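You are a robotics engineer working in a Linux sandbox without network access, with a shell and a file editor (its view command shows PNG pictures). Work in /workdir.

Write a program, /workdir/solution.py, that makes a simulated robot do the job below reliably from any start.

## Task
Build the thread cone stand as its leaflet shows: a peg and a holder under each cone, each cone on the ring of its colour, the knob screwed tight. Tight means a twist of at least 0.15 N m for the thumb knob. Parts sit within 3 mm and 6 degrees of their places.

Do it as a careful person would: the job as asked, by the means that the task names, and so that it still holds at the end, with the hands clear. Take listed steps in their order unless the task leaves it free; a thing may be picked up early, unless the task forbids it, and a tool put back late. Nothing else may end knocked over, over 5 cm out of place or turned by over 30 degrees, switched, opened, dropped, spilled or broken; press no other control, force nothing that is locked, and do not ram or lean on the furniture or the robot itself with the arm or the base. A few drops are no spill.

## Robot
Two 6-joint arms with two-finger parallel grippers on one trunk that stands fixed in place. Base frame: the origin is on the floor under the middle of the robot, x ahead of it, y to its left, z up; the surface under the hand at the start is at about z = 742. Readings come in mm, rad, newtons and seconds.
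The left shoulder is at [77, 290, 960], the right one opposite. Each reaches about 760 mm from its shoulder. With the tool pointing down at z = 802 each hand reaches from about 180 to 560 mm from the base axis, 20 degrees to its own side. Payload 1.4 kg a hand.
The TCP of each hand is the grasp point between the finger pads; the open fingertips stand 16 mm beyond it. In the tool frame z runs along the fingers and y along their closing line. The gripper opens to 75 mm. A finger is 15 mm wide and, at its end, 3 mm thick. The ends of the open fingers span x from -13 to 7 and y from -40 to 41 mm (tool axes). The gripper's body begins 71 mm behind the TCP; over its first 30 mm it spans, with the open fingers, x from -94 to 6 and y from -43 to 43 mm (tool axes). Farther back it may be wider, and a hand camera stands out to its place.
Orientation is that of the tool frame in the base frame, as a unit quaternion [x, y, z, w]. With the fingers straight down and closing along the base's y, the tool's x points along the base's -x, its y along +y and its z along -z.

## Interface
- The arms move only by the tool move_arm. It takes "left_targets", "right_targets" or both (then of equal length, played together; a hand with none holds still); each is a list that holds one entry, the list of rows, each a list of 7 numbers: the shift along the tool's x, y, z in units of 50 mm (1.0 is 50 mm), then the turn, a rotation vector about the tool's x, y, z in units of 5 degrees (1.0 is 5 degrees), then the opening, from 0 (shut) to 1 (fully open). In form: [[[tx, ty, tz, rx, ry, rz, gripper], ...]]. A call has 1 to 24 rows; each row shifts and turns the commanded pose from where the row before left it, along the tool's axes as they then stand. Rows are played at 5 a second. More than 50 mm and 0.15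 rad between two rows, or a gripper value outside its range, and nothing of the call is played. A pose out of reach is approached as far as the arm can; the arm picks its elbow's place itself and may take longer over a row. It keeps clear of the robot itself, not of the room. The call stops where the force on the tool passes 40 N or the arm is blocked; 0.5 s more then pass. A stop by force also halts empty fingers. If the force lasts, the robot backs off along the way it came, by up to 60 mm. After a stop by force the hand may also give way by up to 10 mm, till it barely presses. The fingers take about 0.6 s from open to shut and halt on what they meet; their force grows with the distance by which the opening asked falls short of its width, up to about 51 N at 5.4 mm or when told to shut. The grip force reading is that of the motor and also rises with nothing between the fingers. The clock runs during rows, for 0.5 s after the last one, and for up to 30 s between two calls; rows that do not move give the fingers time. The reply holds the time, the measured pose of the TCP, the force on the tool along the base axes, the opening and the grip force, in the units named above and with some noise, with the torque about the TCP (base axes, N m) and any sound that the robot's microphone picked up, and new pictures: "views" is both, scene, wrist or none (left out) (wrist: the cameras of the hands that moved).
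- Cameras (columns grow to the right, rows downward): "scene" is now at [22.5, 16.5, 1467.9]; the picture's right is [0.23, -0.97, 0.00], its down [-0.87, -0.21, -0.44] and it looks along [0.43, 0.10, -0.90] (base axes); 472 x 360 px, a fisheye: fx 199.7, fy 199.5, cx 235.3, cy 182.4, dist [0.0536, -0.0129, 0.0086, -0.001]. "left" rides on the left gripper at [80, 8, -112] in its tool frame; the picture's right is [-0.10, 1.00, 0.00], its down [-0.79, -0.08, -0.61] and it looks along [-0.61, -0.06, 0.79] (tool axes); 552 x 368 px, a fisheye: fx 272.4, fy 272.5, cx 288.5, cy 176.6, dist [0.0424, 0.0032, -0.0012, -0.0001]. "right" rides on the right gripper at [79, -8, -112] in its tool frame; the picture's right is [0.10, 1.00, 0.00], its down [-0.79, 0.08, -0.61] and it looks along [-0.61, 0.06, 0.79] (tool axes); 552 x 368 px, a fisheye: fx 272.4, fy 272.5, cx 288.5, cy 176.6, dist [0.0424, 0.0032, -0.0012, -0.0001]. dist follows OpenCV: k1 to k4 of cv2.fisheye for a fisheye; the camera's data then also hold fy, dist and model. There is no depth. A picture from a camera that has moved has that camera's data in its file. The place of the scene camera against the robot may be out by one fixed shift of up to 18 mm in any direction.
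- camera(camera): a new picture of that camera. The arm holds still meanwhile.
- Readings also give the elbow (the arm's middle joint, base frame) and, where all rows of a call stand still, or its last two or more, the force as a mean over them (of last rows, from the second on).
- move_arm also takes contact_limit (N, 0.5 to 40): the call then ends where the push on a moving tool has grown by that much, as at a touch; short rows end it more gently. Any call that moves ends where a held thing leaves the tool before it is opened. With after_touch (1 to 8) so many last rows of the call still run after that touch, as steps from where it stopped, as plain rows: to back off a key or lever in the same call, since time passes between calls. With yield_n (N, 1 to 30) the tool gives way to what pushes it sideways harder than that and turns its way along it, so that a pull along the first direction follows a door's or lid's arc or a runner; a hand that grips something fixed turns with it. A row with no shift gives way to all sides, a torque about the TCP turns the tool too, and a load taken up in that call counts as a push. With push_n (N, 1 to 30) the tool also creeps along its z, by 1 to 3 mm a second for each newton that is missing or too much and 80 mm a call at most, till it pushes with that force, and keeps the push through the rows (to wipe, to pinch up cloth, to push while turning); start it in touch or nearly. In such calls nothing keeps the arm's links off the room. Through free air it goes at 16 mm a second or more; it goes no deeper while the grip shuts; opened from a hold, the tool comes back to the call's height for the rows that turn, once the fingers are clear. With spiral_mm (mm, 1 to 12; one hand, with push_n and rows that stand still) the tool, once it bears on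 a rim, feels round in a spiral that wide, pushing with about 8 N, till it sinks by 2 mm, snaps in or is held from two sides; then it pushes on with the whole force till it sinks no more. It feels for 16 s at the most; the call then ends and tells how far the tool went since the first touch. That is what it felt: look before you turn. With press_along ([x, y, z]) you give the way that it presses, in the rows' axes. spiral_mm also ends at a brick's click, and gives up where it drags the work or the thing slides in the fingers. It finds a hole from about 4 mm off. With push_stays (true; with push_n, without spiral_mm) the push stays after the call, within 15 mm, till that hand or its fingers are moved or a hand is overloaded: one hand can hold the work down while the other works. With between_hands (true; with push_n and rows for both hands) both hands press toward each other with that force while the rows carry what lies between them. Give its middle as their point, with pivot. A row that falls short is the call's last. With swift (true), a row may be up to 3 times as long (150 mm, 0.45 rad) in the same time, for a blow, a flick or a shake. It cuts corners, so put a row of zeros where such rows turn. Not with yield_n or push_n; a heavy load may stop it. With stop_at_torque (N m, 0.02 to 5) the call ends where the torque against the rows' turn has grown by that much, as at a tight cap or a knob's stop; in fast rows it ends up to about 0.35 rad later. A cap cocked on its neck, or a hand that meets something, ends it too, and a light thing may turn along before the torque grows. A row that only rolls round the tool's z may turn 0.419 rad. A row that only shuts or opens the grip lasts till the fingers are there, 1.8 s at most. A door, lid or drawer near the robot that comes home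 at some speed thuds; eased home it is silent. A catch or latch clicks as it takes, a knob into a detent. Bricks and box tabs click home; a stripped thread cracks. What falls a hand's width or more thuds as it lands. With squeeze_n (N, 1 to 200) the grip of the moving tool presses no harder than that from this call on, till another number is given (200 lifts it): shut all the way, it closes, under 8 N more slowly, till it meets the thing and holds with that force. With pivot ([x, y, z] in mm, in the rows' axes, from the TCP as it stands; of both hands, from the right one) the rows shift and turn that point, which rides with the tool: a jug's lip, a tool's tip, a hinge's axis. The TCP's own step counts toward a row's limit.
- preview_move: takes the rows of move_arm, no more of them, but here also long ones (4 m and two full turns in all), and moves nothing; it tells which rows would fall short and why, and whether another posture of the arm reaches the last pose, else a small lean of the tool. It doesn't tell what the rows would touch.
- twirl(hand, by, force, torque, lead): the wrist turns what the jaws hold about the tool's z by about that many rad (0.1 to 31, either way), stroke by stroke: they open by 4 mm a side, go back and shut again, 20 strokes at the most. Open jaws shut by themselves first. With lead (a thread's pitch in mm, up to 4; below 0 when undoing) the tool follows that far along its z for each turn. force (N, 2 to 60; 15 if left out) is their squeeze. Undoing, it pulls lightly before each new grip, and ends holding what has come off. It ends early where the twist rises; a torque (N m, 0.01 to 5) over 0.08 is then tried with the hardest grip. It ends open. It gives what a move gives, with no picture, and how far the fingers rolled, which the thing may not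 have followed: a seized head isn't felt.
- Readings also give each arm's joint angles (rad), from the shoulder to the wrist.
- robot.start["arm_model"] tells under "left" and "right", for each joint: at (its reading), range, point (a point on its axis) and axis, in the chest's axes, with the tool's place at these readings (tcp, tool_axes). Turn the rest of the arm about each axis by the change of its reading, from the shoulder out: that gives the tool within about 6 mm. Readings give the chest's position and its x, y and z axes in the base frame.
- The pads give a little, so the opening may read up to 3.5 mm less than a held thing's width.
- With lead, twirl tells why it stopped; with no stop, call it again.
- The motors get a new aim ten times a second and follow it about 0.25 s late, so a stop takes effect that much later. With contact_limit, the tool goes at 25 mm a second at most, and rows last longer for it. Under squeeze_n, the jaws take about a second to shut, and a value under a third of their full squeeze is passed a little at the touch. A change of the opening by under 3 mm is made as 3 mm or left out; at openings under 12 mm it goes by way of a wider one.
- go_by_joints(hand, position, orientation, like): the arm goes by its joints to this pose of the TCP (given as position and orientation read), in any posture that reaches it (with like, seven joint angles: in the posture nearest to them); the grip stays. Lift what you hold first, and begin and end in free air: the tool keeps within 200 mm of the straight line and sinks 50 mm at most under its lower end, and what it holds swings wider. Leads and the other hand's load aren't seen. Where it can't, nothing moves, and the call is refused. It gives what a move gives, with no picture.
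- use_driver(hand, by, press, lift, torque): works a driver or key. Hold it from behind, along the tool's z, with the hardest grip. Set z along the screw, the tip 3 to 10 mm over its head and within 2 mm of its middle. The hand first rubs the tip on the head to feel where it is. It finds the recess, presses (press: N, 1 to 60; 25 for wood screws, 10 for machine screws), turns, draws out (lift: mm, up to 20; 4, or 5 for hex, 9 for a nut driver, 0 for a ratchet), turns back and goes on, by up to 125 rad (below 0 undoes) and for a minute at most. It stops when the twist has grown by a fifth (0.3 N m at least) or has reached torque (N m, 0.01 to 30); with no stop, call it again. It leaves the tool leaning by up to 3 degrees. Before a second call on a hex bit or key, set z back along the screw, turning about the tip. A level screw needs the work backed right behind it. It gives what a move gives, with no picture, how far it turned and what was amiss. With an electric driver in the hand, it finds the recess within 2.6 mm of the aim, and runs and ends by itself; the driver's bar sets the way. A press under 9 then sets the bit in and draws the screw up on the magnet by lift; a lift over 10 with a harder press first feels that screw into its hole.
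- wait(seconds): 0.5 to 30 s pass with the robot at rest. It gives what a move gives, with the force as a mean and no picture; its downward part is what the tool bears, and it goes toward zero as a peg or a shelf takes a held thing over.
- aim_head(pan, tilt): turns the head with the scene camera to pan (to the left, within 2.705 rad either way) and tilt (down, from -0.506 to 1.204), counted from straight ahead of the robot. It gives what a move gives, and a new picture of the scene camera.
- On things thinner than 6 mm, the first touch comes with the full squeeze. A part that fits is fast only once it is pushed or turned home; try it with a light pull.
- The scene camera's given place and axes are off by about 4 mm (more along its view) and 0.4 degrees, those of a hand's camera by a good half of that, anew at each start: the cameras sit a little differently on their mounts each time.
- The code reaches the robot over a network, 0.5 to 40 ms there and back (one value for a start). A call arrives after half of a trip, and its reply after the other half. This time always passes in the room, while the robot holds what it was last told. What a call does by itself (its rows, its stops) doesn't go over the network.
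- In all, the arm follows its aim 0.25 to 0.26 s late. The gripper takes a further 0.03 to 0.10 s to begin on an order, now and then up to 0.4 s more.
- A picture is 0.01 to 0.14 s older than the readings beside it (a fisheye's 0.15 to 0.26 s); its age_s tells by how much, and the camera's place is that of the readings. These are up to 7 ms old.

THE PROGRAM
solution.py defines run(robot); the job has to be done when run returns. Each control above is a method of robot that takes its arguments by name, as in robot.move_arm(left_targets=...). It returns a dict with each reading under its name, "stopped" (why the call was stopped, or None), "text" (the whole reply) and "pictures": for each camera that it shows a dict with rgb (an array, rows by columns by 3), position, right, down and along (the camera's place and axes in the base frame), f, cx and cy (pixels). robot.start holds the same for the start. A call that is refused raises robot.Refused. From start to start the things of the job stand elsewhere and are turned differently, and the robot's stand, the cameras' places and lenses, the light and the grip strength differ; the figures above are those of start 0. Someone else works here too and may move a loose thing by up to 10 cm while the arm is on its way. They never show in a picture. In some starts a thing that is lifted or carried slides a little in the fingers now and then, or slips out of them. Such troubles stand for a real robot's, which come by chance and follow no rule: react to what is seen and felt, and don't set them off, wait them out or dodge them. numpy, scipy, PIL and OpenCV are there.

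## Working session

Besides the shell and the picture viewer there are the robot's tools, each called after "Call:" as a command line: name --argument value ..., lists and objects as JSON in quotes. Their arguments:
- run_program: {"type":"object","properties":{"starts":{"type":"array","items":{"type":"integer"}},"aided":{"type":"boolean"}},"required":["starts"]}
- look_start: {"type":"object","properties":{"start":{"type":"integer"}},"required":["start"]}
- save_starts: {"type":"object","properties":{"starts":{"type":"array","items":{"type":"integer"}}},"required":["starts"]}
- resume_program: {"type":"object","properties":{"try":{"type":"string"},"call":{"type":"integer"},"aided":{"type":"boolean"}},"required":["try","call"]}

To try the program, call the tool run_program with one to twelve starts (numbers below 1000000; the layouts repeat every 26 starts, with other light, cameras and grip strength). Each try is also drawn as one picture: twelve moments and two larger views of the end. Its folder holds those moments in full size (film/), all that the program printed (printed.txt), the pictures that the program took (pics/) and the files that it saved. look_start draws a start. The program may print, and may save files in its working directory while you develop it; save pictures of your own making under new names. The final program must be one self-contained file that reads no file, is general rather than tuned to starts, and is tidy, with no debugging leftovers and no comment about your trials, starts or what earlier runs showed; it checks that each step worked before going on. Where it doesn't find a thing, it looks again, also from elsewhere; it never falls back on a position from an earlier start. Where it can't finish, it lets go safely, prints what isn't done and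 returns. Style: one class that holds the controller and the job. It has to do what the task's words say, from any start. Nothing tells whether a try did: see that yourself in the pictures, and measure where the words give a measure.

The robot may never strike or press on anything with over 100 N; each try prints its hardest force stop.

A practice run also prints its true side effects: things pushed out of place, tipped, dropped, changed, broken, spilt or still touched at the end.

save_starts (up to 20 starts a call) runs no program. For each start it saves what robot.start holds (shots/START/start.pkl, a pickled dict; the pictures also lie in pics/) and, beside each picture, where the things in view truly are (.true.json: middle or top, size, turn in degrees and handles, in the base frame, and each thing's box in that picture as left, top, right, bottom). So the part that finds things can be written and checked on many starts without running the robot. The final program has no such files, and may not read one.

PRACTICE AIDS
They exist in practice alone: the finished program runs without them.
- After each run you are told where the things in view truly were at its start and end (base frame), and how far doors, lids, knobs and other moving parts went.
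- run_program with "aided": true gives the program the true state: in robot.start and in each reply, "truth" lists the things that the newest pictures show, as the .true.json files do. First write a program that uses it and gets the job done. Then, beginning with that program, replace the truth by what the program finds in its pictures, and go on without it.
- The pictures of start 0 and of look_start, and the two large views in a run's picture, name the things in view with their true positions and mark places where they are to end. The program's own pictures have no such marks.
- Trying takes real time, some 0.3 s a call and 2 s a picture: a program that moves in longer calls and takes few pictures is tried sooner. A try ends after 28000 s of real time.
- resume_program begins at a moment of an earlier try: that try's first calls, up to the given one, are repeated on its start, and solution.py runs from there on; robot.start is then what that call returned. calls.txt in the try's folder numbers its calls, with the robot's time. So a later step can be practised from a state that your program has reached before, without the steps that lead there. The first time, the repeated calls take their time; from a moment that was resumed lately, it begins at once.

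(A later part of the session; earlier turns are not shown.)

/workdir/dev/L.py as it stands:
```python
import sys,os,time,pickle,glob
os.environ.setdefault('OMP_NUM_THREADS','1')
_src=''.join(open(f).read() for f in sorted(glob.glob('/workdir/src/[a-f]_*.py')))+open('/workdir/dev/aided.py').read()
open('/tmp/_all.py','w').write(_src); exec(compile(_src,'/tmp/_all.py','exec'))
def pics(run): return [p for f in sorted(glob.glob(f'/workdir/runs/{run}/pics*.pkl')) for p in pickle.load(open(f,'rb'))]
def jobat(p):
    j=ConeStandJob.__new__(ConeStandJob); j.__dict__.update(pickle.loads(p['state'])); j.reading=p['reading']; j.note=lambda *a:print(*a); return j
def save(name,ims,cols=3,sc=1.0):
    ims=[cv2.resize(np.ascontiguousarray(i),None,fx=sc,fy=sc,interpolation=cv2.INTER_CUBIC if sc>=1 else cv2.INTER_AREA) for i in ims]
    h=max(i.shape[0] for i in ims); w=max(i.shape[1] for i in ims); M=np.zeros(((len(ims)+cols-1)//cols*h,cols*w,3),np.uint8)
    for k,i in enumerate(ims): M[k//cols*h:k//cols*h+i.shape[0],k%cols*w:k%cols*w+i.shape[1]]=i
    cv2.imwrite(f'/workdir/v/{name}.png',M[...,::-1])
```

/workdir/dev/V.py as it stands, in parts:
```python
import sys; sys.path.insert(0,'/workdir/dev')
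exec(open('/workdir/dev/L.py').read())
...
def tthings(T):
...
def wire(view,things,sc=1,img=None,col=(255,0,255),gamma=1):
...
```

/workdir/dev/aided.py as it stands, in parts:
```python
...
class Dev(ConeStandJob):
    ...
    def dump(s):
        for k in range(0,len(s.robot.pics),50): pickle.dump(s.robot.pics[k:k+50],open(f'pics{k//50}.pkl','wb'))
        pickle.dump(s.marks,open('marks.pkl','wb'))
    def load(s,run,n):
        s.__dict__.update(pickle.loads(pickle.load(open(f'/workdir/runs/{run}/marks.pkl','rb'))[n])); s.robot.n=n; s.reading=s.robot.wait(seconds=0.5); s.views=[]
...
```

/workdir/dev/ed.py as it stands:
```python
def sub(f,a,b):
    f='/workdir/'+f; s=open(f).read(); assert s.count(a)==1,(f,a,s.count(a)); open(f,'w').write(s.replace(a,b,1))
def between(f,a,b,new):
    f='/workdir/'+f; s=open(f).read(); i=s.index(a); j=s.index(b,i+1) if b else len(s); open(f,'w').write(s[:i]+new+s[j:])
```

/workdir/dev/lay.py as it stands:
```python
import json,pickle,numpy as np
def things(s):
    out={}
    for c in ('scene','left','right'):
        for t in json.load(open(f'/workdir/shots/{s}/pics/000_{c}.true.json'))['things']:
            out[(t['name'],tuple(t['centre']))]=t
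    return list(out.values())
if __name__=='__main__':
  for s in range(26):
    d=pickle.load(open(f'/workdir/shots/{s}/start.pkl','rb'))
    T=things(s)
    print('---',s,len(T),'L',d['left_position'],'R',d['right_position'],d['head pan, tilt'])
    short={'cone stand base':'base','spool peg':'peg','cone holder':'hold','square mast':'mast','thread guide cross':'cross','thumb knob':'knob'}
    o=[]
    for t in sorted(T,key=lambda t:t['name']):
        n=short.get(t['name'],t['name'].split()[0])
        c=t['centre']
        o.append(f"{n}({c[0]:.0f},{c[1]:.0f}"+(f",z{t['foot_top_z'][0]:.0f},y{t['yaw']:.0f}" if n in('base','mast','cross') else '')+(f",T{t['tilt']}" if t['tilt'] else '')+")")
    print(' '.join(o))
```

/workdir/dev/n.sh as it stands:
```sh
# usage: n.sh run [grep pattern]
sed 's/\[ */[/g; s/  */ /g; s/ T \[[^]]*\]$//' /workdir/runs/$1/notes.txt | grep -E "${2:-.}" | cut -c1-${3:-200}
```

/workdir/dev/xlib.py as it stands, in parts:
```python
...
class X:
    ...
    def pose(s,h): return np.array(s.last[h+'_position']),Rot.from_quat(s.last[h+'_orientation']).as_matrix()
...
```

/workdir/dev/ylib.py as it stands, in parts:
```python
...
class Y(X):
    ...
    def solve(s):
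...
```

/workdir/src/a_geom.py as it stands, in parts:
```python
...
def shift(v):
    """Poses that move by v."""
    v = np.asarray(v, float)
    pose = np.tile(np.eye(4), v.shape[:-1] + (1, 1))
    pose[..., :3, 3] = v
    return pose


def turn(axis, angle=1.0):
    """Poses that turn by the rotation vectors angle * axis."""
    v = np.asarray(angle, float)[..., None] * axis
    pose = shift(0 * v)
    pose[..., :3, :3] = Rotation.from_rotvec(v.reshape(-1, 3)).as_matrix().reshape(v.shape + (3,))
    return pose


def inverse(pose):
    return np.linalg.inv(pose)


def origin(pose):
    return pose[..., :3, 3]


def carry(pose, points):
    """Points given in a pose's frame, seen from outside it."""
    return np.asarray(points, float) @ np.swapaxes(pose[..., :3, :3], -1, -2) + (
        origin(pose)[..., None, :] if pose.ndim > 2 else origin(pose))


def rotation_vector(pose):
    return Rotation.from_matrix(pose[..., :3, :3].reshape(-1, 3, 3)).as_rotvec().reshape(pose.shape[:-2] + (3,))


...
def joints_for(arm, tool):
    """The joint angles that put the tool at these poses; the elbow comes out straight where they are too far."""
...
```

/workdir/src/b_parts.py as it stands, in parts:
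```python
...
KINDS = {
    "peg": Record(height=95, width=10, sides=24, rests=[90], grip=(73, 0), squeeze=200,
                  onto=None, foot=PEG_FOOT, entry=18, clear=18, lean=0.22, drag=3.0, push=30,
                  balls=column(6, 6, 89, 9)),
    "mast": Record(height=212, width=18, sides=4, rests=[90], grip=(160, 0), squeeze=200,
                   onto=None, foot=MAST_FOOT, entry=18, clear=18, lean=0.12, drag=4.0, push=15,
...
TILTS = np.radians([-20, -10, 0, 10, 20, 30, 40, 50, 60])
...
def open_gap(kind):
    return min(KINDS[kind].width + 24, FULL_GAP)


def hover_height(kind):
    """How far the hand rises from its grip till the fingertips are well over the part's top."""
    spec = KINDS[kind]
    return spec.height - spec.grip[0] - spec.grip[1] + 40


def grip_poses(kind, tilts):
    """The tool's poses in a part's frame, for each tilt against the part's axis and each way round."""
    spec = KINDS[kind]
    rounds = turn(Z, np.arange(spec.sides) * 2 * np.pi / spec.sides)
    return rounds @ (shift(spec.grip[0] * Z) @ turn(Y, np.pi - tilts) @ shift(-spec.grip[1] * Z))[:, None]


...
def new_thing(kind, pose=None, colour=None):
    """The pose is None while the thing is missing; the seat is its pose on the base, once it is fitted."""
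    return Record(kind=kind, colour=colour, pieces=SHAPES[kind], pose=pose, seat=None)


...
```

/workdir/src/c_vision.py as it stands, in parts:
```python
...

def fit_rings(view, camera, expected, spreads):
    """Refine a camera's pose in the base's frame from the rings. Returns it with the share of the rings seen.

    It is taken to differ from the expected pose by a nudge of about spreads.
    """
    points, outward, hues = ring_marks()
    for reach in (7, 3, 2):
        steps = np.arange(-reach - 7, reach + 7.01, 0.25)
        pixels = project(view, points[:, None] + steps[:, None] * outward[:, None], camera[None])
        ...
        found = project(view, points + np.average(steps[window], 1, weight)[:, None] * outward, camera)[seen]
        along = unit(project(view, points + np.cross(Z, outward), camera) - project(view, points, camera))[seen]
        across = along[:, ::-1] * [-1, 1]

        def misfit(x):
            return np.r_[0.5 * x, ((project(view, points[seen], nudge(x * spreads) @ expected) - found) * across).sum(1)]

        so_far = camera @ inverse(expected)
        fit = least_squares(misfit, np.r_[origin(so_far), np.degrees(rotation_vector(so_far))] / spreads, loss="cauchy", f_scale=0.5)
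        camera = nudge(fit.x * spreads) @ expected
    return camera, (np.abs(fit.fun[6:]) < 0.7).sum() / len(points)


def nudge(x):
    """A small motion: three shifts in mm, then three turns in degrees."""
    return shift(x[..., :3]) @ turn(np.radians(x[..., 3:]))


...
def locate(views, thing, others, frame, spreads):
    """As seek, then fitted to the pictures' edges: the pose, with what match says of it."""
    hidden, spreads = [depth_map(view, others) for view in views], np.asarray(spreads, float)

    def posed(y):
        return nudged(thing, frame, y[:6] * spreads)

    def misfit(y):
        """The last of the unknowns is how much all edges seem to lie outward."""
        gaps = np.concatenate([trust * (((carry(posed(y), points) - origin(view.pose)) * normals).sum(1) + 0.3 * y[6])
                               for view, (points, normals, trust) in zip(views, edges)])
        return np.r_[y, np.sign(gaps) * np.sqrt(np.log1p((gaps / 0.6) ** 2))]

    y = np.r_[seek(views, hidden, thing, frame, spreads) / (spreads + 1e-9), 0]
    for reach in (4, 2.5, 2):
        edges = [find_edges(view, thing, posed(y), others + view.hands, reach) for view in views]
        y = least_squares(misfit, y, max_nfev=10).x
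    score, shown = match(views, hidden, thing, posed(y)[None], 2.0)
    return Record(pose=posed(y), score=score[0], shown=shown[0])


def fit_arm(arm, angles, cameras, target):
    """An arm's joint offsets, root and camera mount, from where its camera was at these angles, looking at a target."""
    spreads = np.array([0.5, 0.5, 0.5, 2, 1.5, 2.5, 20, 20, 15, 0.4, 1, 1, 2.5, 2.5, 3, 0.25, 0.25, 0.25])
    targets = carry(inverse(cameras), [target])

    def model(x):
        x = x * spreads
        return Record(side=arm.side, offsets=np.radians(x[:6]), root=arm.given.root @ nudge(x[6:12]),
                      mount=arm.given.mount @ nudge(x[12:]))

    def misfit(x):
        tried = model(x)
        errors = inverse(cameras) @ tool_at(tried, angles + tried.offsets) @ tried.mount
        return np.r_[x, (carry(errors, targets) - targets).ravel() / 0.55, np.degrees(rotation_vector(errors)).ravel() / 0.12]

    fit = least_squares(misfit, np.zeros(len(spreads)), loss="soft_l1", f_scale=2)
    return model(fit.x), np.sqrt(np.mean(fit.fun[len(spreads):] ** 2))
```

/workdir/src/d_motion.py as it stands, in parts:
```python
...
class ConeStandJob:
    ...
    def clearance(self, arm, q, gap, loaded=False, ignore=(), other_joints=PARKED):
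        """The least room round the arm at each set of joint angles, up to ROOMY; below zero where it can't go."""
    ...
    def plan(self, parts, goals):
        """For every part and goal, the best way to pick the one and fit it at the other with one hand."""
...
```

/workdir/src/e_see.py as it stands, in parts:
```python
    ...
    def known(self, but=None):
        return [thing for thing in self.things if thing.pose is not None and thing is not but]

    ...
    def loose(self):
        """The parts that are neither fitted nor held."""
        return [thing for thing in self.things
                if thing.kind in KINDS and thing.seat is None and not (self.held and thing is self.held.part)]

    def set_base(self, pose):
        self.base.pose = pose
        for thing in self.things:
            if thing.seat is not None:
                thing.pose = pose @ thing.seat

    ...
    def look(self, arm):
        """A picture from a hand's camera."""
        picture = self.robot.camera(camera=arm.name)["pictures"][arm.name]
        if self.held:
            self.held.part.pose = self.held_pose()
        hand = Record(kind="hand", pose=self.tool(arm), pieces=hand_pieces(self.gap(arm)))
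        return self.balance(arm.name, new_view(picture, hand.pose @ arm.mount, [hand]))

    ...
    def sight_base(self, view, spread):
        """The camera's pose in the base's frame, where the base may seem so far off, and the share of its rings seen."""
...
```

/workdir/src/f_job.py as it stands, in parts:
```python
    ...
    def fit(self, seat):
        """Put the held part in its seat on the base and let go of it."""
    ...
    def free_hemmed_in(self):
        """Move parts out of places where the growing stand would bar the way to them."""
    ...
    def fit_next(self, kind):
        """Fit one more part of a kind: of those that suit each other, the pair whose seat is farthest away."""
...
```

```bash
cd /workdir; sh dev/n.sh 026_start31 'calibrated|REPORT|=====|inspect|gripped| hold | base |NO BASE|bring|SLID' 190 | grep -v 'true mid' | head -50
```

```text
 3 8.7 SEARCH base False [437.2 -124. 755. ] 1.00 0.94 1.00
 17 33.0 calibrated 7 0.85 [0. -0. -0.1 -1.1 1.4 1.1] [0.6 14.4 13.2]
 32 61.6 calibrated 6 0.62 [0.1 0.2 0.1 1.2 0.1 -1.3] [14.8 13.9 10.1]
 53 101.1 REPORT co1 co3 co1 co2 ma2 pe3 pe3 pe3 pe3 cr1 ho1 ho1 ho3 ho1 kn1
 53 101.1 ===== peg left 40.00 39.38 [599.6 246.8 748. ] red
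 56 123.9 inspect [-0.1 -8. 0.5] 0.95 0.87 err [1.9 -6.3 -0. ] tilt 0.0/0
 59 128.8 gripped [-0.2 0.2 -0.4] 7.80 52.20
 61 130.7 hold [-0.4 0.2 -0.1] [0.5 -0. -0. ] 0.85 0.69 err [1.8 -5.9 0.7] tilt 1.0/0 -> [2.1 -5.4 0.6] tilt 0.5/0 gap 7.80
 61 130.7 bring peg 32.92 [-0.7 0.7 0. ]
 63 134.6 base 0.30 [0. 0. 0.] [-0. 0. 0.]
 63 134.6 hold [0.2 -0.2 0.1] [0.4 -0.1 0. ] 0.82 0.69 err [4.5 -3. -2.8] tilt 0.4/1 -> [4.6 -3.2 -2.7] tilt 0.6/1 gap 7.80
 92 161.4 base 0.57 [1.4 0.7 1.1] [0. -0. -0.]
 92 161.4 hold [0.4 -0.7 0.1] [-0.5 -0. 0. ] 0.84 0.66 err [4.3 -3.3 -3.7] tilt 0.7/1 -> [4. -4.2 -3.6] tilt 0.9/1 gap 7.60
 120 187.2 base 0.57 [-0.7 -0.5 1. ] [0. 0. -0.1]
 120 187.2 hold [0.2 0.1 0. ] [-0.2 -0. 0. ] 0.83 0.66 err [3.8 -3.3 -3.4] tilt 0.6/0 -> [3.9 -3.5 -3.3] tilt 0.7/0 gap 7.60
 170 233.4 base 0.77 [-0. -0. 0.] [-0. 0. -0.]
 170 233.4 VERIFY peg [-0.7 -0.4 -5.3] 0.20 0.81 true [24.5 -94. -50.5] tilt 90 base [429.0, -140.0, 744.0] 166.0
 170 233.4 ===== peg left 50.00 24.95 [565.1 100.2 748. ] blue
 172 239.2 inspect [-1.9 -7.8 0.6] 0.92 0.80 err [-1.6 -5.5 0.1] tilt 0.0/0
 175 244.1 gripped [-1.3 0.2 0.3] 7.80 51.90
 177 246.0 hold [-0.5 -0.4 0.1] [-0.1 -0. -0. ] 0.87 0.70 err [-1.7 -5.8 0.4] tilt 0.9/1 -> [-2.1 -5.3 0.5] tilt 0.9/1 gap 7.80
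 177 246.0 bring peg 32.66 [-0.7 0.7 0. ]
 179 250.3 NO BASE 0.07
 179 250.3 hold [1.1 -0.2 0.2] [-0. -0. -0.] 0.87 0.70 err [3.1 -2. -3. ] tilt 1.9/2 -> [3.8 -3. -2.9] tilt 1.9/2 gap 7.80
 209 278.2 base 0.27 [0.6 0.5 1. ] [-0.1 0. 0.2]
 209 278.2 hold [1.5 0. 0.3] [0. -0.1 0. ] 0.86 0.67 err [3.2 -3.1 -3.4] tilt 2.6/3 -> [4.4 -4.1 -3.2] tilt 2.6/3 gap 7.80
 239 306.3 NO BASE 0.08
 239 306.3 hold [0.9 -0.1 0.1] [-0.1 -0. -0. ] 0.84 0.65 err [4.4 -4.3 -3.5] tilt 3.0/2 -> [5. -5.1 -3.4] tilt 2.9/2 gap 7.80
 269 334.4 NO BASE 0.07
 269 334.4 hold [2. -0.2 0.4] [0. -0.1 -0. ] 0.84 0.66 err [5.3 -4.1 -3.6] tilt 2.7/1 -> [6.7 -5.7 -3.4] tilt 2.6/1 gap 7.80
 301 364.0 base 0.19 [0. -0. -0.] [0. -0. 0.]
 301 364.0 hold [2.2 -0.1 0.5] [0. -0.1 -0. ] 0.85 0.62 err [6. -5.8 -3.4] tilt 2.8/2 -> [7.6 -7.4 -3. ] tilt 2.8/2 gap 7.80
 332 392.9 base 0.36 [0.4 0.9 0.9] [0.1 0.1 0.1]
 332 392.9 hold [1.9 0. 0.4] [-0.1 -0.1 0. ] 0.82 0.60 err [6.7 -7.1 -4.1] tilt 3.1/4 -> [8.1 -8.5 -3.8] tilt 3.0/4 gap 7.80
 377 433.9 base 0.70 [-1.8 -1.2 0.5] [0.1 0.1 -0.1]
 377 433.9 VERIFY peg [0.4 0.5 -4.3] 0.04 0.79 true [81.9 34.8 -24.5] tilt 90 base [429.0, -140.0, 744.0] 166.0
 377 433.9 ===== peg left -10.00 40.12 [588.6 198.3 748. ] yellow
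 380 441.1 inspect [-2. 0.5 0. ] 0.94 0.86 err [2.1 2.1 -0.9] tilt 0.0/0
 385 448.1 gripped [0.3 -0.2 -1.8] 8.60 52.40
 387 450.0 hold [0.1 -0.2 0. ] [0. -0. 0.] 0.90 0.59 err [1.5 2. -0.2] tilt 0.7/1 -> [1.6 2.2 -0.2] tilt 0.7/1 gap 8.60
 387 450.0 bring peg 30.37 [-0.7 -0.7 0. ]
 389 455.2 base 0.37 [-0. 0. 0.] [-0. 0. 0.]
 389 455.2 hold [-0.1 -0.1 -0. ] [-0. -0. -0.] 0.73 0.59 err [-0.4 0.8 -3.6] tilt 1.8/2 -> [-0.3 0.6 -3.6] tilt 1.7/2 gap 8.60
 425 487.6 base 0.28 [-0. 0. 0.] [0. 0. 0.]
 425 487.6 VERIFY peg [-0.7 0.6 0.8] 0.65 0.90 true [1.3 -0.7 0.5] tilt 2 base [429.0, -140.0, 744.0] 166.0
 425 487.6 ===== peg left 30.00 45.06 [575.5 149.7 748. ] green
 427 492.2 inspect [1.2 0.1 0.1] 0.95 0.86 err [3.8 2.3 -0.4] tilt 0.0/0
 431 498.0 gripped [1.8 0.5 -2.2] 8.40 51.90
 433 499.9 hold [2.3 -0.1 0.6] [0.2 -0. 0. ] 0.86 0.66 err [3. 0.6 0.5] tilt 0.4/0 -> [5.2 0.1 1.1] tilt 0.3/0 gap 8.40
 433 499.9 bring peg 32.89 [-0.5 0.9 0. ]
```

```bash
cd /workdir; cat > /tmp/e.py <<'E'
import sys; sys.path.insert(0,'/workdir/dev')
from ed import *
f='src/c_vision.py'
sub(f,'''def fit_rings(''','''def solve(misfit, start, **options):
    """The unknowns, near the start, with the least misfit."""
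    return start + least_squares(lambda step: misfit(start + step), 0 * start, **options).x


def fit_rings(''')
sub(f,'''        fit = least_squares(misfit, np.r_[origin(so_far), np.degrees(rotation_vector(so_far))] / spreads, loss="cauchy", f_scale=0.5)
        camera = nudge(fit.x * spreads) @ expected
    return camera, (np.abs(fit.fun[6:]) < 0.7).sum() / len(points)''','''        x = solve(misfit, np.r_[origin(so_far), np.degrees(rotation_vector(so_far))] / spreads, loss="cauchy", f_scale=0.5)
        camera = nudge(x * spreads) @ expected
    return camera, (np.abs(misfit(x)[6:]) < 0.7).sum() / len(points)''')
sub(f,"y = least_squares(misfit, y, max_nfev=10).x","y = solve(misfit, y, max_nfev=10)")
sub(f,'''    fit = least_squares(misfit, np.zeros(len(spreads)), loss="soft_l1", f_scale=2)
    return model(fit.x), np.sqrt(np.mean(fit.fun[len(spreads):] ** 2))''','''    x = solve(misfit, 0 * spreads, loss="soft_l1", f_scale=2)
    return model(x), np.sqrt(np.mean(misfit(x)[len(spreads):] ** 2))''')
E
python /tmp/e.py
cat > dev/h1.py <<'E'
exec(open('/workdir/dev/V.py').read())
import re
ims=[]; cases=[]
for s in (11,30,31,32,34,36):
    P={p['n']:p for p in pics(f'026_start{s}')}
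    L=open(f'/workdir/runs/026_start{s}/notes.txt').read().split('\n')
    for i,l in enumerate(L):
        if '=====' in l:
            tilt=l.split()[5]; ns=[int(x.split()[0]) for x in L[i:] if ' hold ' in x][:2]; ni=[int(x.split()[0]) for x in L[i:] if ' inspect ' in x][0]
            cases.append(dict(s=s,tilt=tilt,insp=P[ni],lift=P[ns[0]],aim=P[ns[1]]))
pickle.dump(cases,open('/tmp/cases.pkl','wb'))
E
python dev/h1.py
cat > dev/h2.py <<'E'
exec(open('/workdir/dev/V.py').read())
def viewat(p):
    j=jobat(p); arm=[a for a in j.arms if a.name==p['cam']][0]
    j.robot=Record(camera=lambda camera:{'pictures':{camera:p['pic']}}); j.note=lambda *a:None; j.error=lambda *a:''
    return j,arm,j.look(arm)
if __name__=='__main__' and 'h2' in sys.argv[0]:
  ims=[]
  for c in pickle.load(open('/tmp/cases.pkl','rb'))[::2]:
    j,arm,v=viewat(c['aim']); ims.append(wire(v,[j.held.part],2,gamma=.7)[:600,330:830])
  save('a',ims,4,0.8)
E
python dev/h2.py
```

```text
(no output)
```

View /workdir/v/a.png

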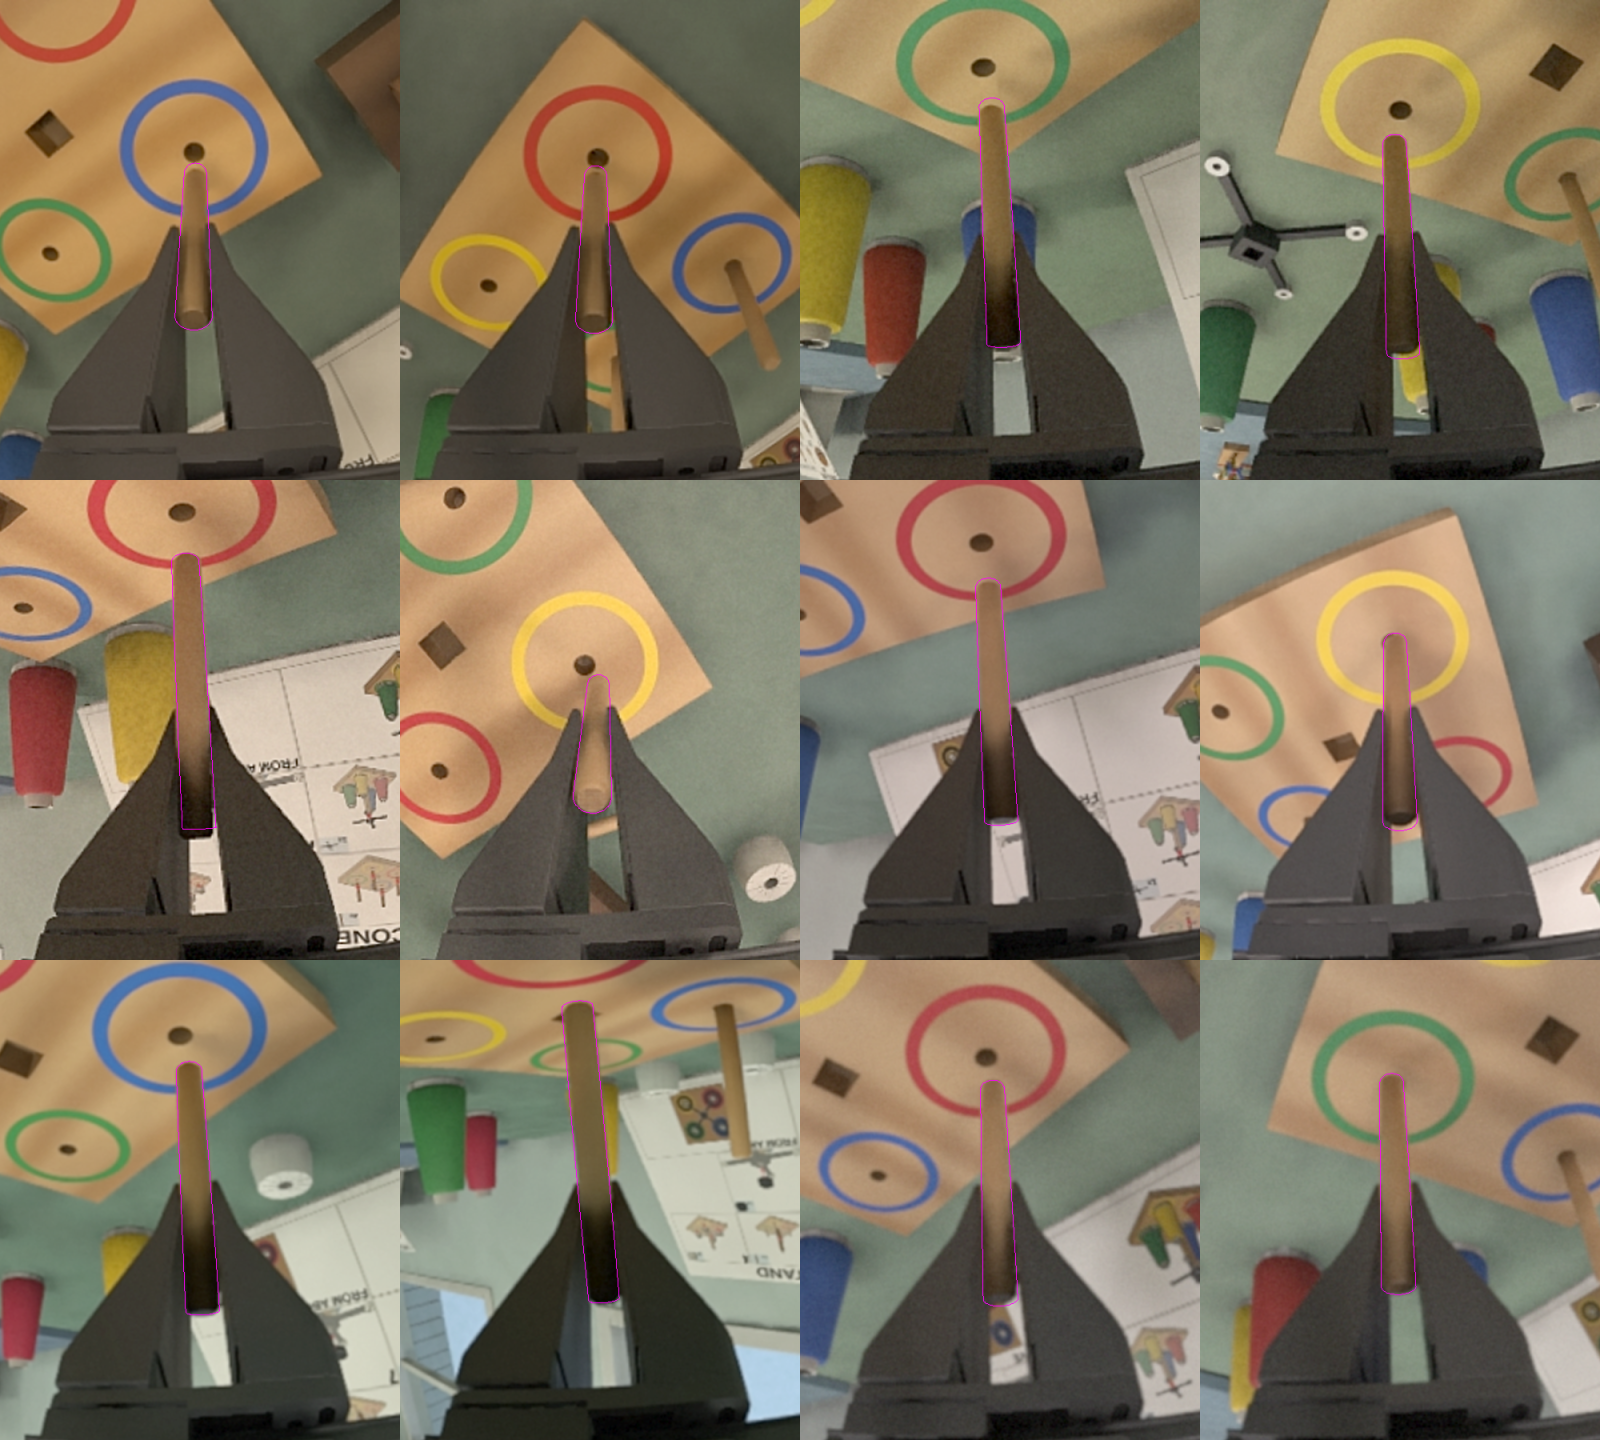

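```bash
cd /workdir; cat > dev/h3.py <<'E'
exec(open('/workdir/dev/h2.py').read())
R=[]
for c in pickle.load(open('/tmp/cases.pkl','rb')):
    j,arm,v=viewat(c['aim']); part=j.held.part
    cam,share=j.sight_base(v,4); seen=v.pose@inverse(cam)
    T=tthings(c['aim']['truth']); tb=[t for t in T if t.kind=='base'][0]
    tp=max([t for t in T if t.kind=='peg'],key=lambda t:t.t['centre'][2])
    true=carry(seen@inverse(tb.pose),tp.t['centre'])
    tool=j.tool(arm); tt=carry(inverse(tool),true); o=f"{c['s']} {c['tilt'][:3]} {share:.2f}"; r=[]
    for key in('lift','aim'):
        j,arm,v=viewat(c[key]); part=j.held.part; tool=j.tool(arm)
        if key=='lift': H0=j.held.pose
        j.held.pose=H0; part.pose=tool@H0
        pads = tool @ turn(Y, np.arctan2(j.held.pose[0, 2], j.held.pose[2, 2]))
        def err(P): return pads[:3,:3].T@(carry(P,47.5*Z)-carry(tool,tt))
        if key=='lift': o+=f" prior {err(part.pose)}"; r.append(err(part.pose))
        for sp in eval(sys.argv[1]):
            f=locate([v],part,j.known(part),pads,sp); o+=f" {err(f.pose)} {f.score:.2f}"; r.append(err(f.pose))
    print(o); R.append(r)
print(np.sqrt((np.array(R)**2).mean(0)).round(2).tolist(), np.array(R).mean(0).round(2).tolist())
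E
python dev/h3.py "[[3,0.6,3,0.2,0.3,0.3]]"
```

```text
11 0.0 0.83 prior [-0.9  0.2  0.6] [ 2.1  0.1 -3.1] 0.82 [-2.6  0.5  1.5] 0.86
11 50. 0.11 prior [-2.6  0.6  0. ] [-2.2  0.9  2.2] 0.63 [-1.7  0.8  0.9] 0.85
11 0.0 0.70 prior [-2.   0.6  0.6] [-2.1  0.7  0.5] 0.73 [-1.5  0.7  0.1] 0.72
11 10. 0.74 prior [-2.4  0.3 -0.3] [-1.4  0.4 -5.4] 0.69 [-0.9  0.2 -0.9] 0.65
30 30. 0.21 prior [-0.1  0.2 -1.5] [ 0.4  0.6 -0.4] 0.66 [ 2.4  0.2 -1.5] 0.76
30 -20 0.62 prior [-1.8 -0.5 -1.6] [-0.4 -0.5 -4. ] 0.91 [-0.1 -0.2  0.3] 0.90
30 20. 0.61 prior [-1.   0.  -0.1] [-1.9  0.2  5.1] 0.80 [ 3.6  0.  -2. ] 0.60
30 10. 0.70 prior [-0.5 -0.3 -0.6] [ 3.1 -0.5 -2.3] 0.67 [ 0.2 -0.1  3.3] 0.71
31 40. 0.54 prior [ 5.2 -0.2 -3.1] [ 5.8  0.2 -4. ] 0.85 [ 1.4  0.4 -0.2] 0.82
31 50. 0.16 prior [ 4.5  0.2 -3.3] [ 2.6 -0.1 -2.4] 0.86 [ 1.3 -0.1 -0.6] 0.88
31 -10 0.85 prior [ 1.1 -0.1 -3.5] [ 1.2 -0.2 -3.3] 0.91 [ 1.3 -0.4 -3.8] 0.73
31 30. 0.67 prior [ 0.4 -0.2 -2. ] [ 2.2 -0.2 -1. ] 0.85 [ 2.7 -0.3 -1.5] 0.73
32 30. 0.53 prior [-1.  -0.2  0.2] [-0.4  0.4 -2. ] 0.77 [ 1.9  0.4 -0.9] 0.84
32 50. 0.15 prior [-2.2 -0.4 -0.3] [ 1.7  0.1 -0.6] 0.84 [ 1.6  0.3 -0.6] 0.86
32 10. 0.71 prior [-2.2 -0.8 -0.1] [-0.9  0.  -6. ] 0.75 [-3.9 -0.1  6.1] 0.84
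32 20. 0.79 prior [-1.6 -0.7  0.3] [ 1.9 -0.1 -0.9] 0.79 [-1.   0.   3.1] 0.72
34 30. 0.74 prior [-1.  -0.3 -1.9] [ 0.6 -0.6  0. ] 0.54 [-0.1 -0.6  1.4] 0.39
34 30. 0.18 prior [-0.4  1.3  1.9] [ 3.5  0.7 -2.1] 0.80 [-1.3  1.1  3.6] 0.41
34 60. 0.52 prior [-1.2  0.  -1.8] [ 1.  -0.7 -1. ] 0.83 [ 1.2 -0.4 -0.6] 0.76
34 20. 0.49 prior [-0.9 -0.4 -3.2] [ 2.1 -0.7 -3. ] 0.76 [ 1.3 -0.7 -5.1] 0.74
36 20. 0.80 prior [ 0.8 -0.5 -0.8] [-0.   0.  -3.2] 0.84 [-3.6  0.3  5.9] 0.89
36 60. 0.07 prior [ 3.4 -0.8 -1.8] [ 3.8 -0.5 -1.4] 0.82 [ 4.  -0.5 -1.3] 0.87
36 20. 0.59 prior [ 3.2 -0.4 -2.8] [ 6.7 -0.5 -8. ] 0.86 [ 4.2 -0.2 -3.5] 0.86
36 10. 0.70 prior [-0.7 -1.2 -2. ] [-3.5 -0.3 -4.1] 0.79 [ 1.  -0.8 -2.3] 0.69
[[2.14, 0.54, 1.82], [2.69, 0.47, 3.38], [2.22, 0.48, 2.76]] [[-0.17, -0.16, -1.12], [1.08, -0.02, -2.1], [0.48, 0.03, 0.06]]
```

```bash
cd /workdir; cat > dev/plan.py <<'E'
exec(open('/workdir/dev/V.py').read())
if len(sys.argv)>2: exec(sys.argv[2])
class P(ConeStandJob):
    def note(s,*a):
        if a[0]=='=====': s.o.append(f"{a[1].split()[-1][:2]}{a[2][0].upper()}{a[3]:.0f}")
        if a[0]=='RELAY': s.o.append(f"RELAY-{a[1][:3]}")
    def pick(s,arm,part,grip):
        lifts = shift(np.outer(np.linspace(0, hover_height(part.kind), 4), Z))
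        r=s.clearance(arm,joints_for(arm,lifts@part.pose@grip),open_gap(part.kind),ignore=[part]).min()
        if r<15: s.o[-1]+=f"({r:.0f})"
        s.held=Record(arm=arm,part=part,pose=inverse(grip))
    def fit(s,seat):
        s.held.part.seat=seat; s.set_base(s.base.pose); s.held=None
    def set_down(s,spot): s.held.part.pose=spot; s.held=None
def mk(n,cls=P):
    st=pickle.load(open(f'/workdir/shots/{n}/start.pkl','rb')); j=cls(Record(start=st)); j.o=[]
    T=tthings(laythings(n)); j.base=[t for t in T if t.kind=='base'][0]; j.table=j.base.pose[2,3]
    if not any(t.kind=='rack' for t in T): T.append(new_thing('rack',[t for t in T if t.kind=='mast'][0].pose@shift([-100,0,-6])))
    j.rack=[t for t in T if t.kind=='rack'][0]
    j.things=[j.trunk]+T; return j
if 'plan' in sys.argv[0]:
 for n in eval(sys.argv[1]):
    j=mk(n)
    try:
        j.free_hemmed_in()
        for kind in KINDS:
            k=0
            while [t for t in j.loose() if t.kind==kind] and k<9: j.fit_next(kind); k+=1
    except RuntimeError as e: j.o.append(str(e))
    print(n,*j.o,flush=True)
E
(python dev/plan.py "range(13)" > /tmp/a.txt 2>&1 & python dev/plan.py "range(13,26)" > /tmp/b.txt 2>&1; wait); cat /tmp/a.txt /tmp/b.txt
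```

```text
0 peL10 peL10 peL0 peL-10 maL10 hoL-20 hoL20 hoL40 hoR40 coL50 coR60 coR-20 coR40 crR30 knL10
1 peL40 peL50 peL20 peL40 maR50 hoR0 hoR40 hoL30 hoL50(7) coR20 coR40 coR10 RELAY-gre coL60 crR20 knL50(6)
2 peL30 peL60 peL30 peL10 maL50 hoR50(7) hoR40 hoL40 hoL50(7) coR60 coR30 coR40 RELAY-red coL60 crR30 knL40
3 peR30 peR40 peR40 peR0 maR20 hoR-20 hoR20(11) hoL40 hoR40 coR20 coR10 coR0 coR0 crR10 knR40(8)
4 peL30 peL-10 peL20 peL10 maL30 hoR20(11) hoL40 hoR40 hoL40 coR-10 coR40 coR40 RELAY-blu coL60 crR20 knL30
5 RELAY-hol(8) peL40 peL50(9) peR50 peL30 maL50 hoR20 hoR40 hoL40 hoL40 coR20 coR10 coR40 coR40 crR10 knR20
6 peL30 peL50(9) peL10 peL20 maL30 hoL-20 hoR40 hoL40 hoL30 coR20 coR10 coR10 coR40 crR20 knL30
7 RELAY-kno(13) peL20 peL0 peL10 peL50 maL20 hoR40 hoL40 hoL-20(14) hoL40 coR10 coR20 coR40 coR0 crR20 knR20
8 peL30 peL50(10) peL30 peL20 maL30 hoR20 hoR0(11) hoR40 hoL40 coR10 coR10 coR40 RELAY-blu coR10 crR10 knL30
9 peL40(12) peL50 peL60 peL40 maL50 hoR40 hoL50(7) hoL40 hoR40 coR10 coR10 coR-20 coR40 crR10 knR20
10 peL20 peL40 peL20 peL50 maL40 hoL40 hoR-10 hoR40 hoL40 coR-20 coL60 coR30 coR40 crR30 knL30
11 RELAY-hol(12) peL0 peL50 peL0 peL10 maL20 hoL-20 hoR40 hoL40 hoR40 coR20 coR10 coR10 coR40 crR-20 knL20
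12 peL30 peL20 peL50 peL10 maL30 hoL40 hoR40 hoL40 the holder can't be brought to its place
13 peL20 peL0 peL0 peL10 maL20 hoL20 hoL40 hoR40 hoL40 coR50 coL40 coR40 coR60 crR20 knL20
14 peL30 peL50(9) peL20 peL20 maR30 hoL40(15) hoR-20 hoL40 hoR40 coR10 coR0 coR-10 coR30 crR0 knR30
15 peL30 peL-10(7) peL10 peL10 maL30 hoL-20 hoR40 hoL40 coR60 coL-20 coR40 coL40 crL40 knL30
16 peL20 peL10 peL10 peL-10 maL20 hoL40 hoR50(7) hoR40 hoL40 coR60 coL50 coL10 coR50 crR40 knL20
17 peL40(14) peL30(15) peL30 peL0 maL30 hoL-20 hoR40(12) hoL40 hoR40 coL60 coR-20 coL40 coR40 crL30 knL20
18 peL10 peL50 peL10 peL10 maL30 hoR-20 hoL40 hoR40 hoL40 coR50 coL50 coR50 RELAY-gre coL60 crR30 knL20
19 peL30 peL60 peL10 peL20 maL40 hoR20 hoL40(12) hoR40 hoL50(7) coL60 coR20 coR20 coR40 crR30 knL40
20 peL20 peL50(10) peL10 peL10 maL30 hoL-20 hoR40 hoL40 hoR40 coR50 coL60 coR40 RELAY-blu coL60 crL20 knL40
21 peL20 peL30 peL0 peL20 maL30 hoL40 hoR20 hoL40 hoR40 coR60 coR10 coR30 RELAY-blu coL60 crL30 knL30
22 peL10 peL10 peL0 peL-10 maL10 hoR30(11) hoL40 hoL40 hoL40 coL20 coL50 coL10 coR-20 crR30 knL-10(13)
23 peL40(12) peL50 peL40 peL60 maL50 hoR-20 hoR40 hoL40 hoR40 coR10 coR0 coR0 RELAY-yel coR10 crR10 knL50(5)
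24 peL10 peL50 peL20 peL10 maL30 hoL40 hoL40 hoL20 hoR50(7) coR20 coR0 coR0 coR30 crR-20 knR40
25 peL20 peL0 peL10 peL-10 maL20 hoL-10 hoL40 hoR40 hoL40 coL20 coL50 coR40 coR50 crL40 knL20
```

```bash
cd /workdir; cat > dev/tilts.py <<'E'
exec(open('/workdir/dev/plan.py').read())
for n in range(26):
    j=mk(n); m=[t for t in j.things if t.kind=='mast'][0]
    p=new_thing('peg',j.rack.pose@shift([-50 if carry(inverse(j.rack.pose),origin(m.pose))[0]<0 else 50,0,6]))
    j.things=[t for t in j.things if t.kind!='peg']; o=[]
    for arm in j.arms:
        tools=p.pose@grip_poses('peg',TILTS); lifts = shift(np.outer(np.linspace(0, 62, 4), Z))
        o.append(j.clearance(arm,joints_for(arm,lifts@tools[:,:,None]),34).min(-1).max(1).clip(-1,30).astype(int))
    print(n,origin(p.pose)[:2].astype(int),origin(m.pose)[:2].astype(int),origin(j.base.pose)[:2],*o)
E
python dev/tilts.py 0
```

```text
0 [397 319] [406 270] [362.  84.] [15 16 15  5 -1 -1 10 21 17] [-1 -1 -1 -1 -1 -1 -1 -1 -1]
1 [505 100] [495  52] [ 493. -108.] [-1 -1  9  5 -1 -1 10 21 17] [-1 -1 -1 -1 -1 -1 -1 -1 -1]
2 [531 184] [532 135] [511. -31.] [-1 -1  9  5 -1 -1 10 21 17] [-1 -1 -1 -1 -1 -1 -1 -1 -1]
3 [453 -42] [428 -86] [ 473. -258.] [-1 -1 -1 -1 -1 -1  2 14 17] [15 16 15  5 -1 -1 -1 -1  0]
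4 [423 212] [430 163] [431. -35.] [15 16 15  5  0 -1 10 21 17] [-1 -1 -1 -1 -1 -1 -1 -1 -1]
5 [557  81] [546  33] [ 429. -140.] [-1 -1 -1 -1 -1 -1  0 13 17] [-1 -1 -1 -1 -1 -1 -1 -1 -1]
6 [512 146] [506  97] [418. -70.] [-1 -1  9  5 -1 -1 10 21 17] [-1 -1 -1 -1 -1 -1 -1 -1 -1]
7 [390 199] [401 151] [357. -13.] [15 16 15  5 -1 -1 10 21 17] [-1 -1 -1 -1 -1 -1 -1 -1  0]
8 [566 153] [554 105] [389. -79.] [-1  2  0 -1 -1 -1  0 13 17] [-1 -1 -1 -1 -1 -1 -1 -1 -1]
9 [583   6] [563 -39] [ 401. -171.] [-1 -1 -1 -1 -1 -1 -1 -1 17] [-1 -1 -1 -1 -1 -1 -1 -1 -1]
10 [515 198] [518 149] [466. -17.] [-1  2 15  5 -1 -1 10 21 17] [-1 -1 -1 -1 -1 -1 -1 -1 -1]
11 [472 198] [470 149] [361.   4.] [-1 16 15  5 -1  0 10 21 17] [-1 -1 -1 -1 -1 -1 -1 -1 -1]
12 [486 322] [502 275] [501. 111.] [-1 16 15  5 -1 -1 10 21 17] [-1 -1 -1 -1 -1 -1 -1 -1 -1]
13 [482 376] [490 327] [379.  25.] [-1  2 15  5 -1 -1 10 20 17] [-1 -1 -1 -1 -1 -1 -1 -1 -1]
14 [515 -25] [507 -75] [ 335. -109.] [-1 -1 -1 -1 -1 -1  0 21 17] [15  3 -1 -1 -1 -1 -1 -1  6]
15 [459 259] [470 212] [503.  52.] [ 6 16 13  4 -1 -1  9 19 15] [-1 -1 -1 -1 -1 -1 -1 -1 -1]
16 [505 272] [512 223] [447.  59.] [-1 15 15  5 -1  0 10 21 17] [-1 -1 -1 -1 -1 -1 -1 -1 -1]
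17 [568 258] [543 215] [451.  32.] [10 16 15 -1 -1 -1 -1 -1 13] [-1 -1 -1 -1 -1 -1 -1 -1 -1]
18 [527 243] [527 193] [447.  30.] [-1 -1 14  5 -1 -1 10 21 17] [-1 -1 -1 -1 -1 -1 -1 -1 -1]
19 [537 150] [534 101] [465. -47.] [-1 -1 -1 -1 -1 -1 10 21 17] [-1 -1 -1 -1 -1 -1 -1 -1 -1]
20 [545 234] [560 187] [415.  27.] [-1  2  9  5 -1 -1 10 21 17] [-1 -1 -1 -1 -1 -1 -1 -1 -1]
21 [458 209] [458 159] [453. -26.] [ 6 16 15  5 -1 -1 10 21 17] [-1 -1 -1 -1 -1 -1 -1 -1 -1]
22 [441 299] [435 250] [388.  68.] [ 6 16 15  5 -1 -1 10 13 17] [-1 -1 -1 -1 -1 -1 -1 -1 -1]
23 [597  12] [580 -34] [ 426. -155.] [-1 -1 -1 -1 -1 -1 -1 -1 17] [-1 -1 -1 -1 -1 -1 -1 -1 -1]
24 [552 191] [556 142] [328. -39.] [-1 -1 -1 -1 -1 -1 10 21 17] [-1 -1 -1 -1 -1 -1 -1 -1 -1]
25 [467 367] [467 318] [457. 115.] [ 6 16 15  5 -1 -1 10 13 17] [-1 -1 -1 -1 -1 -1 -1 -1 -1]
```

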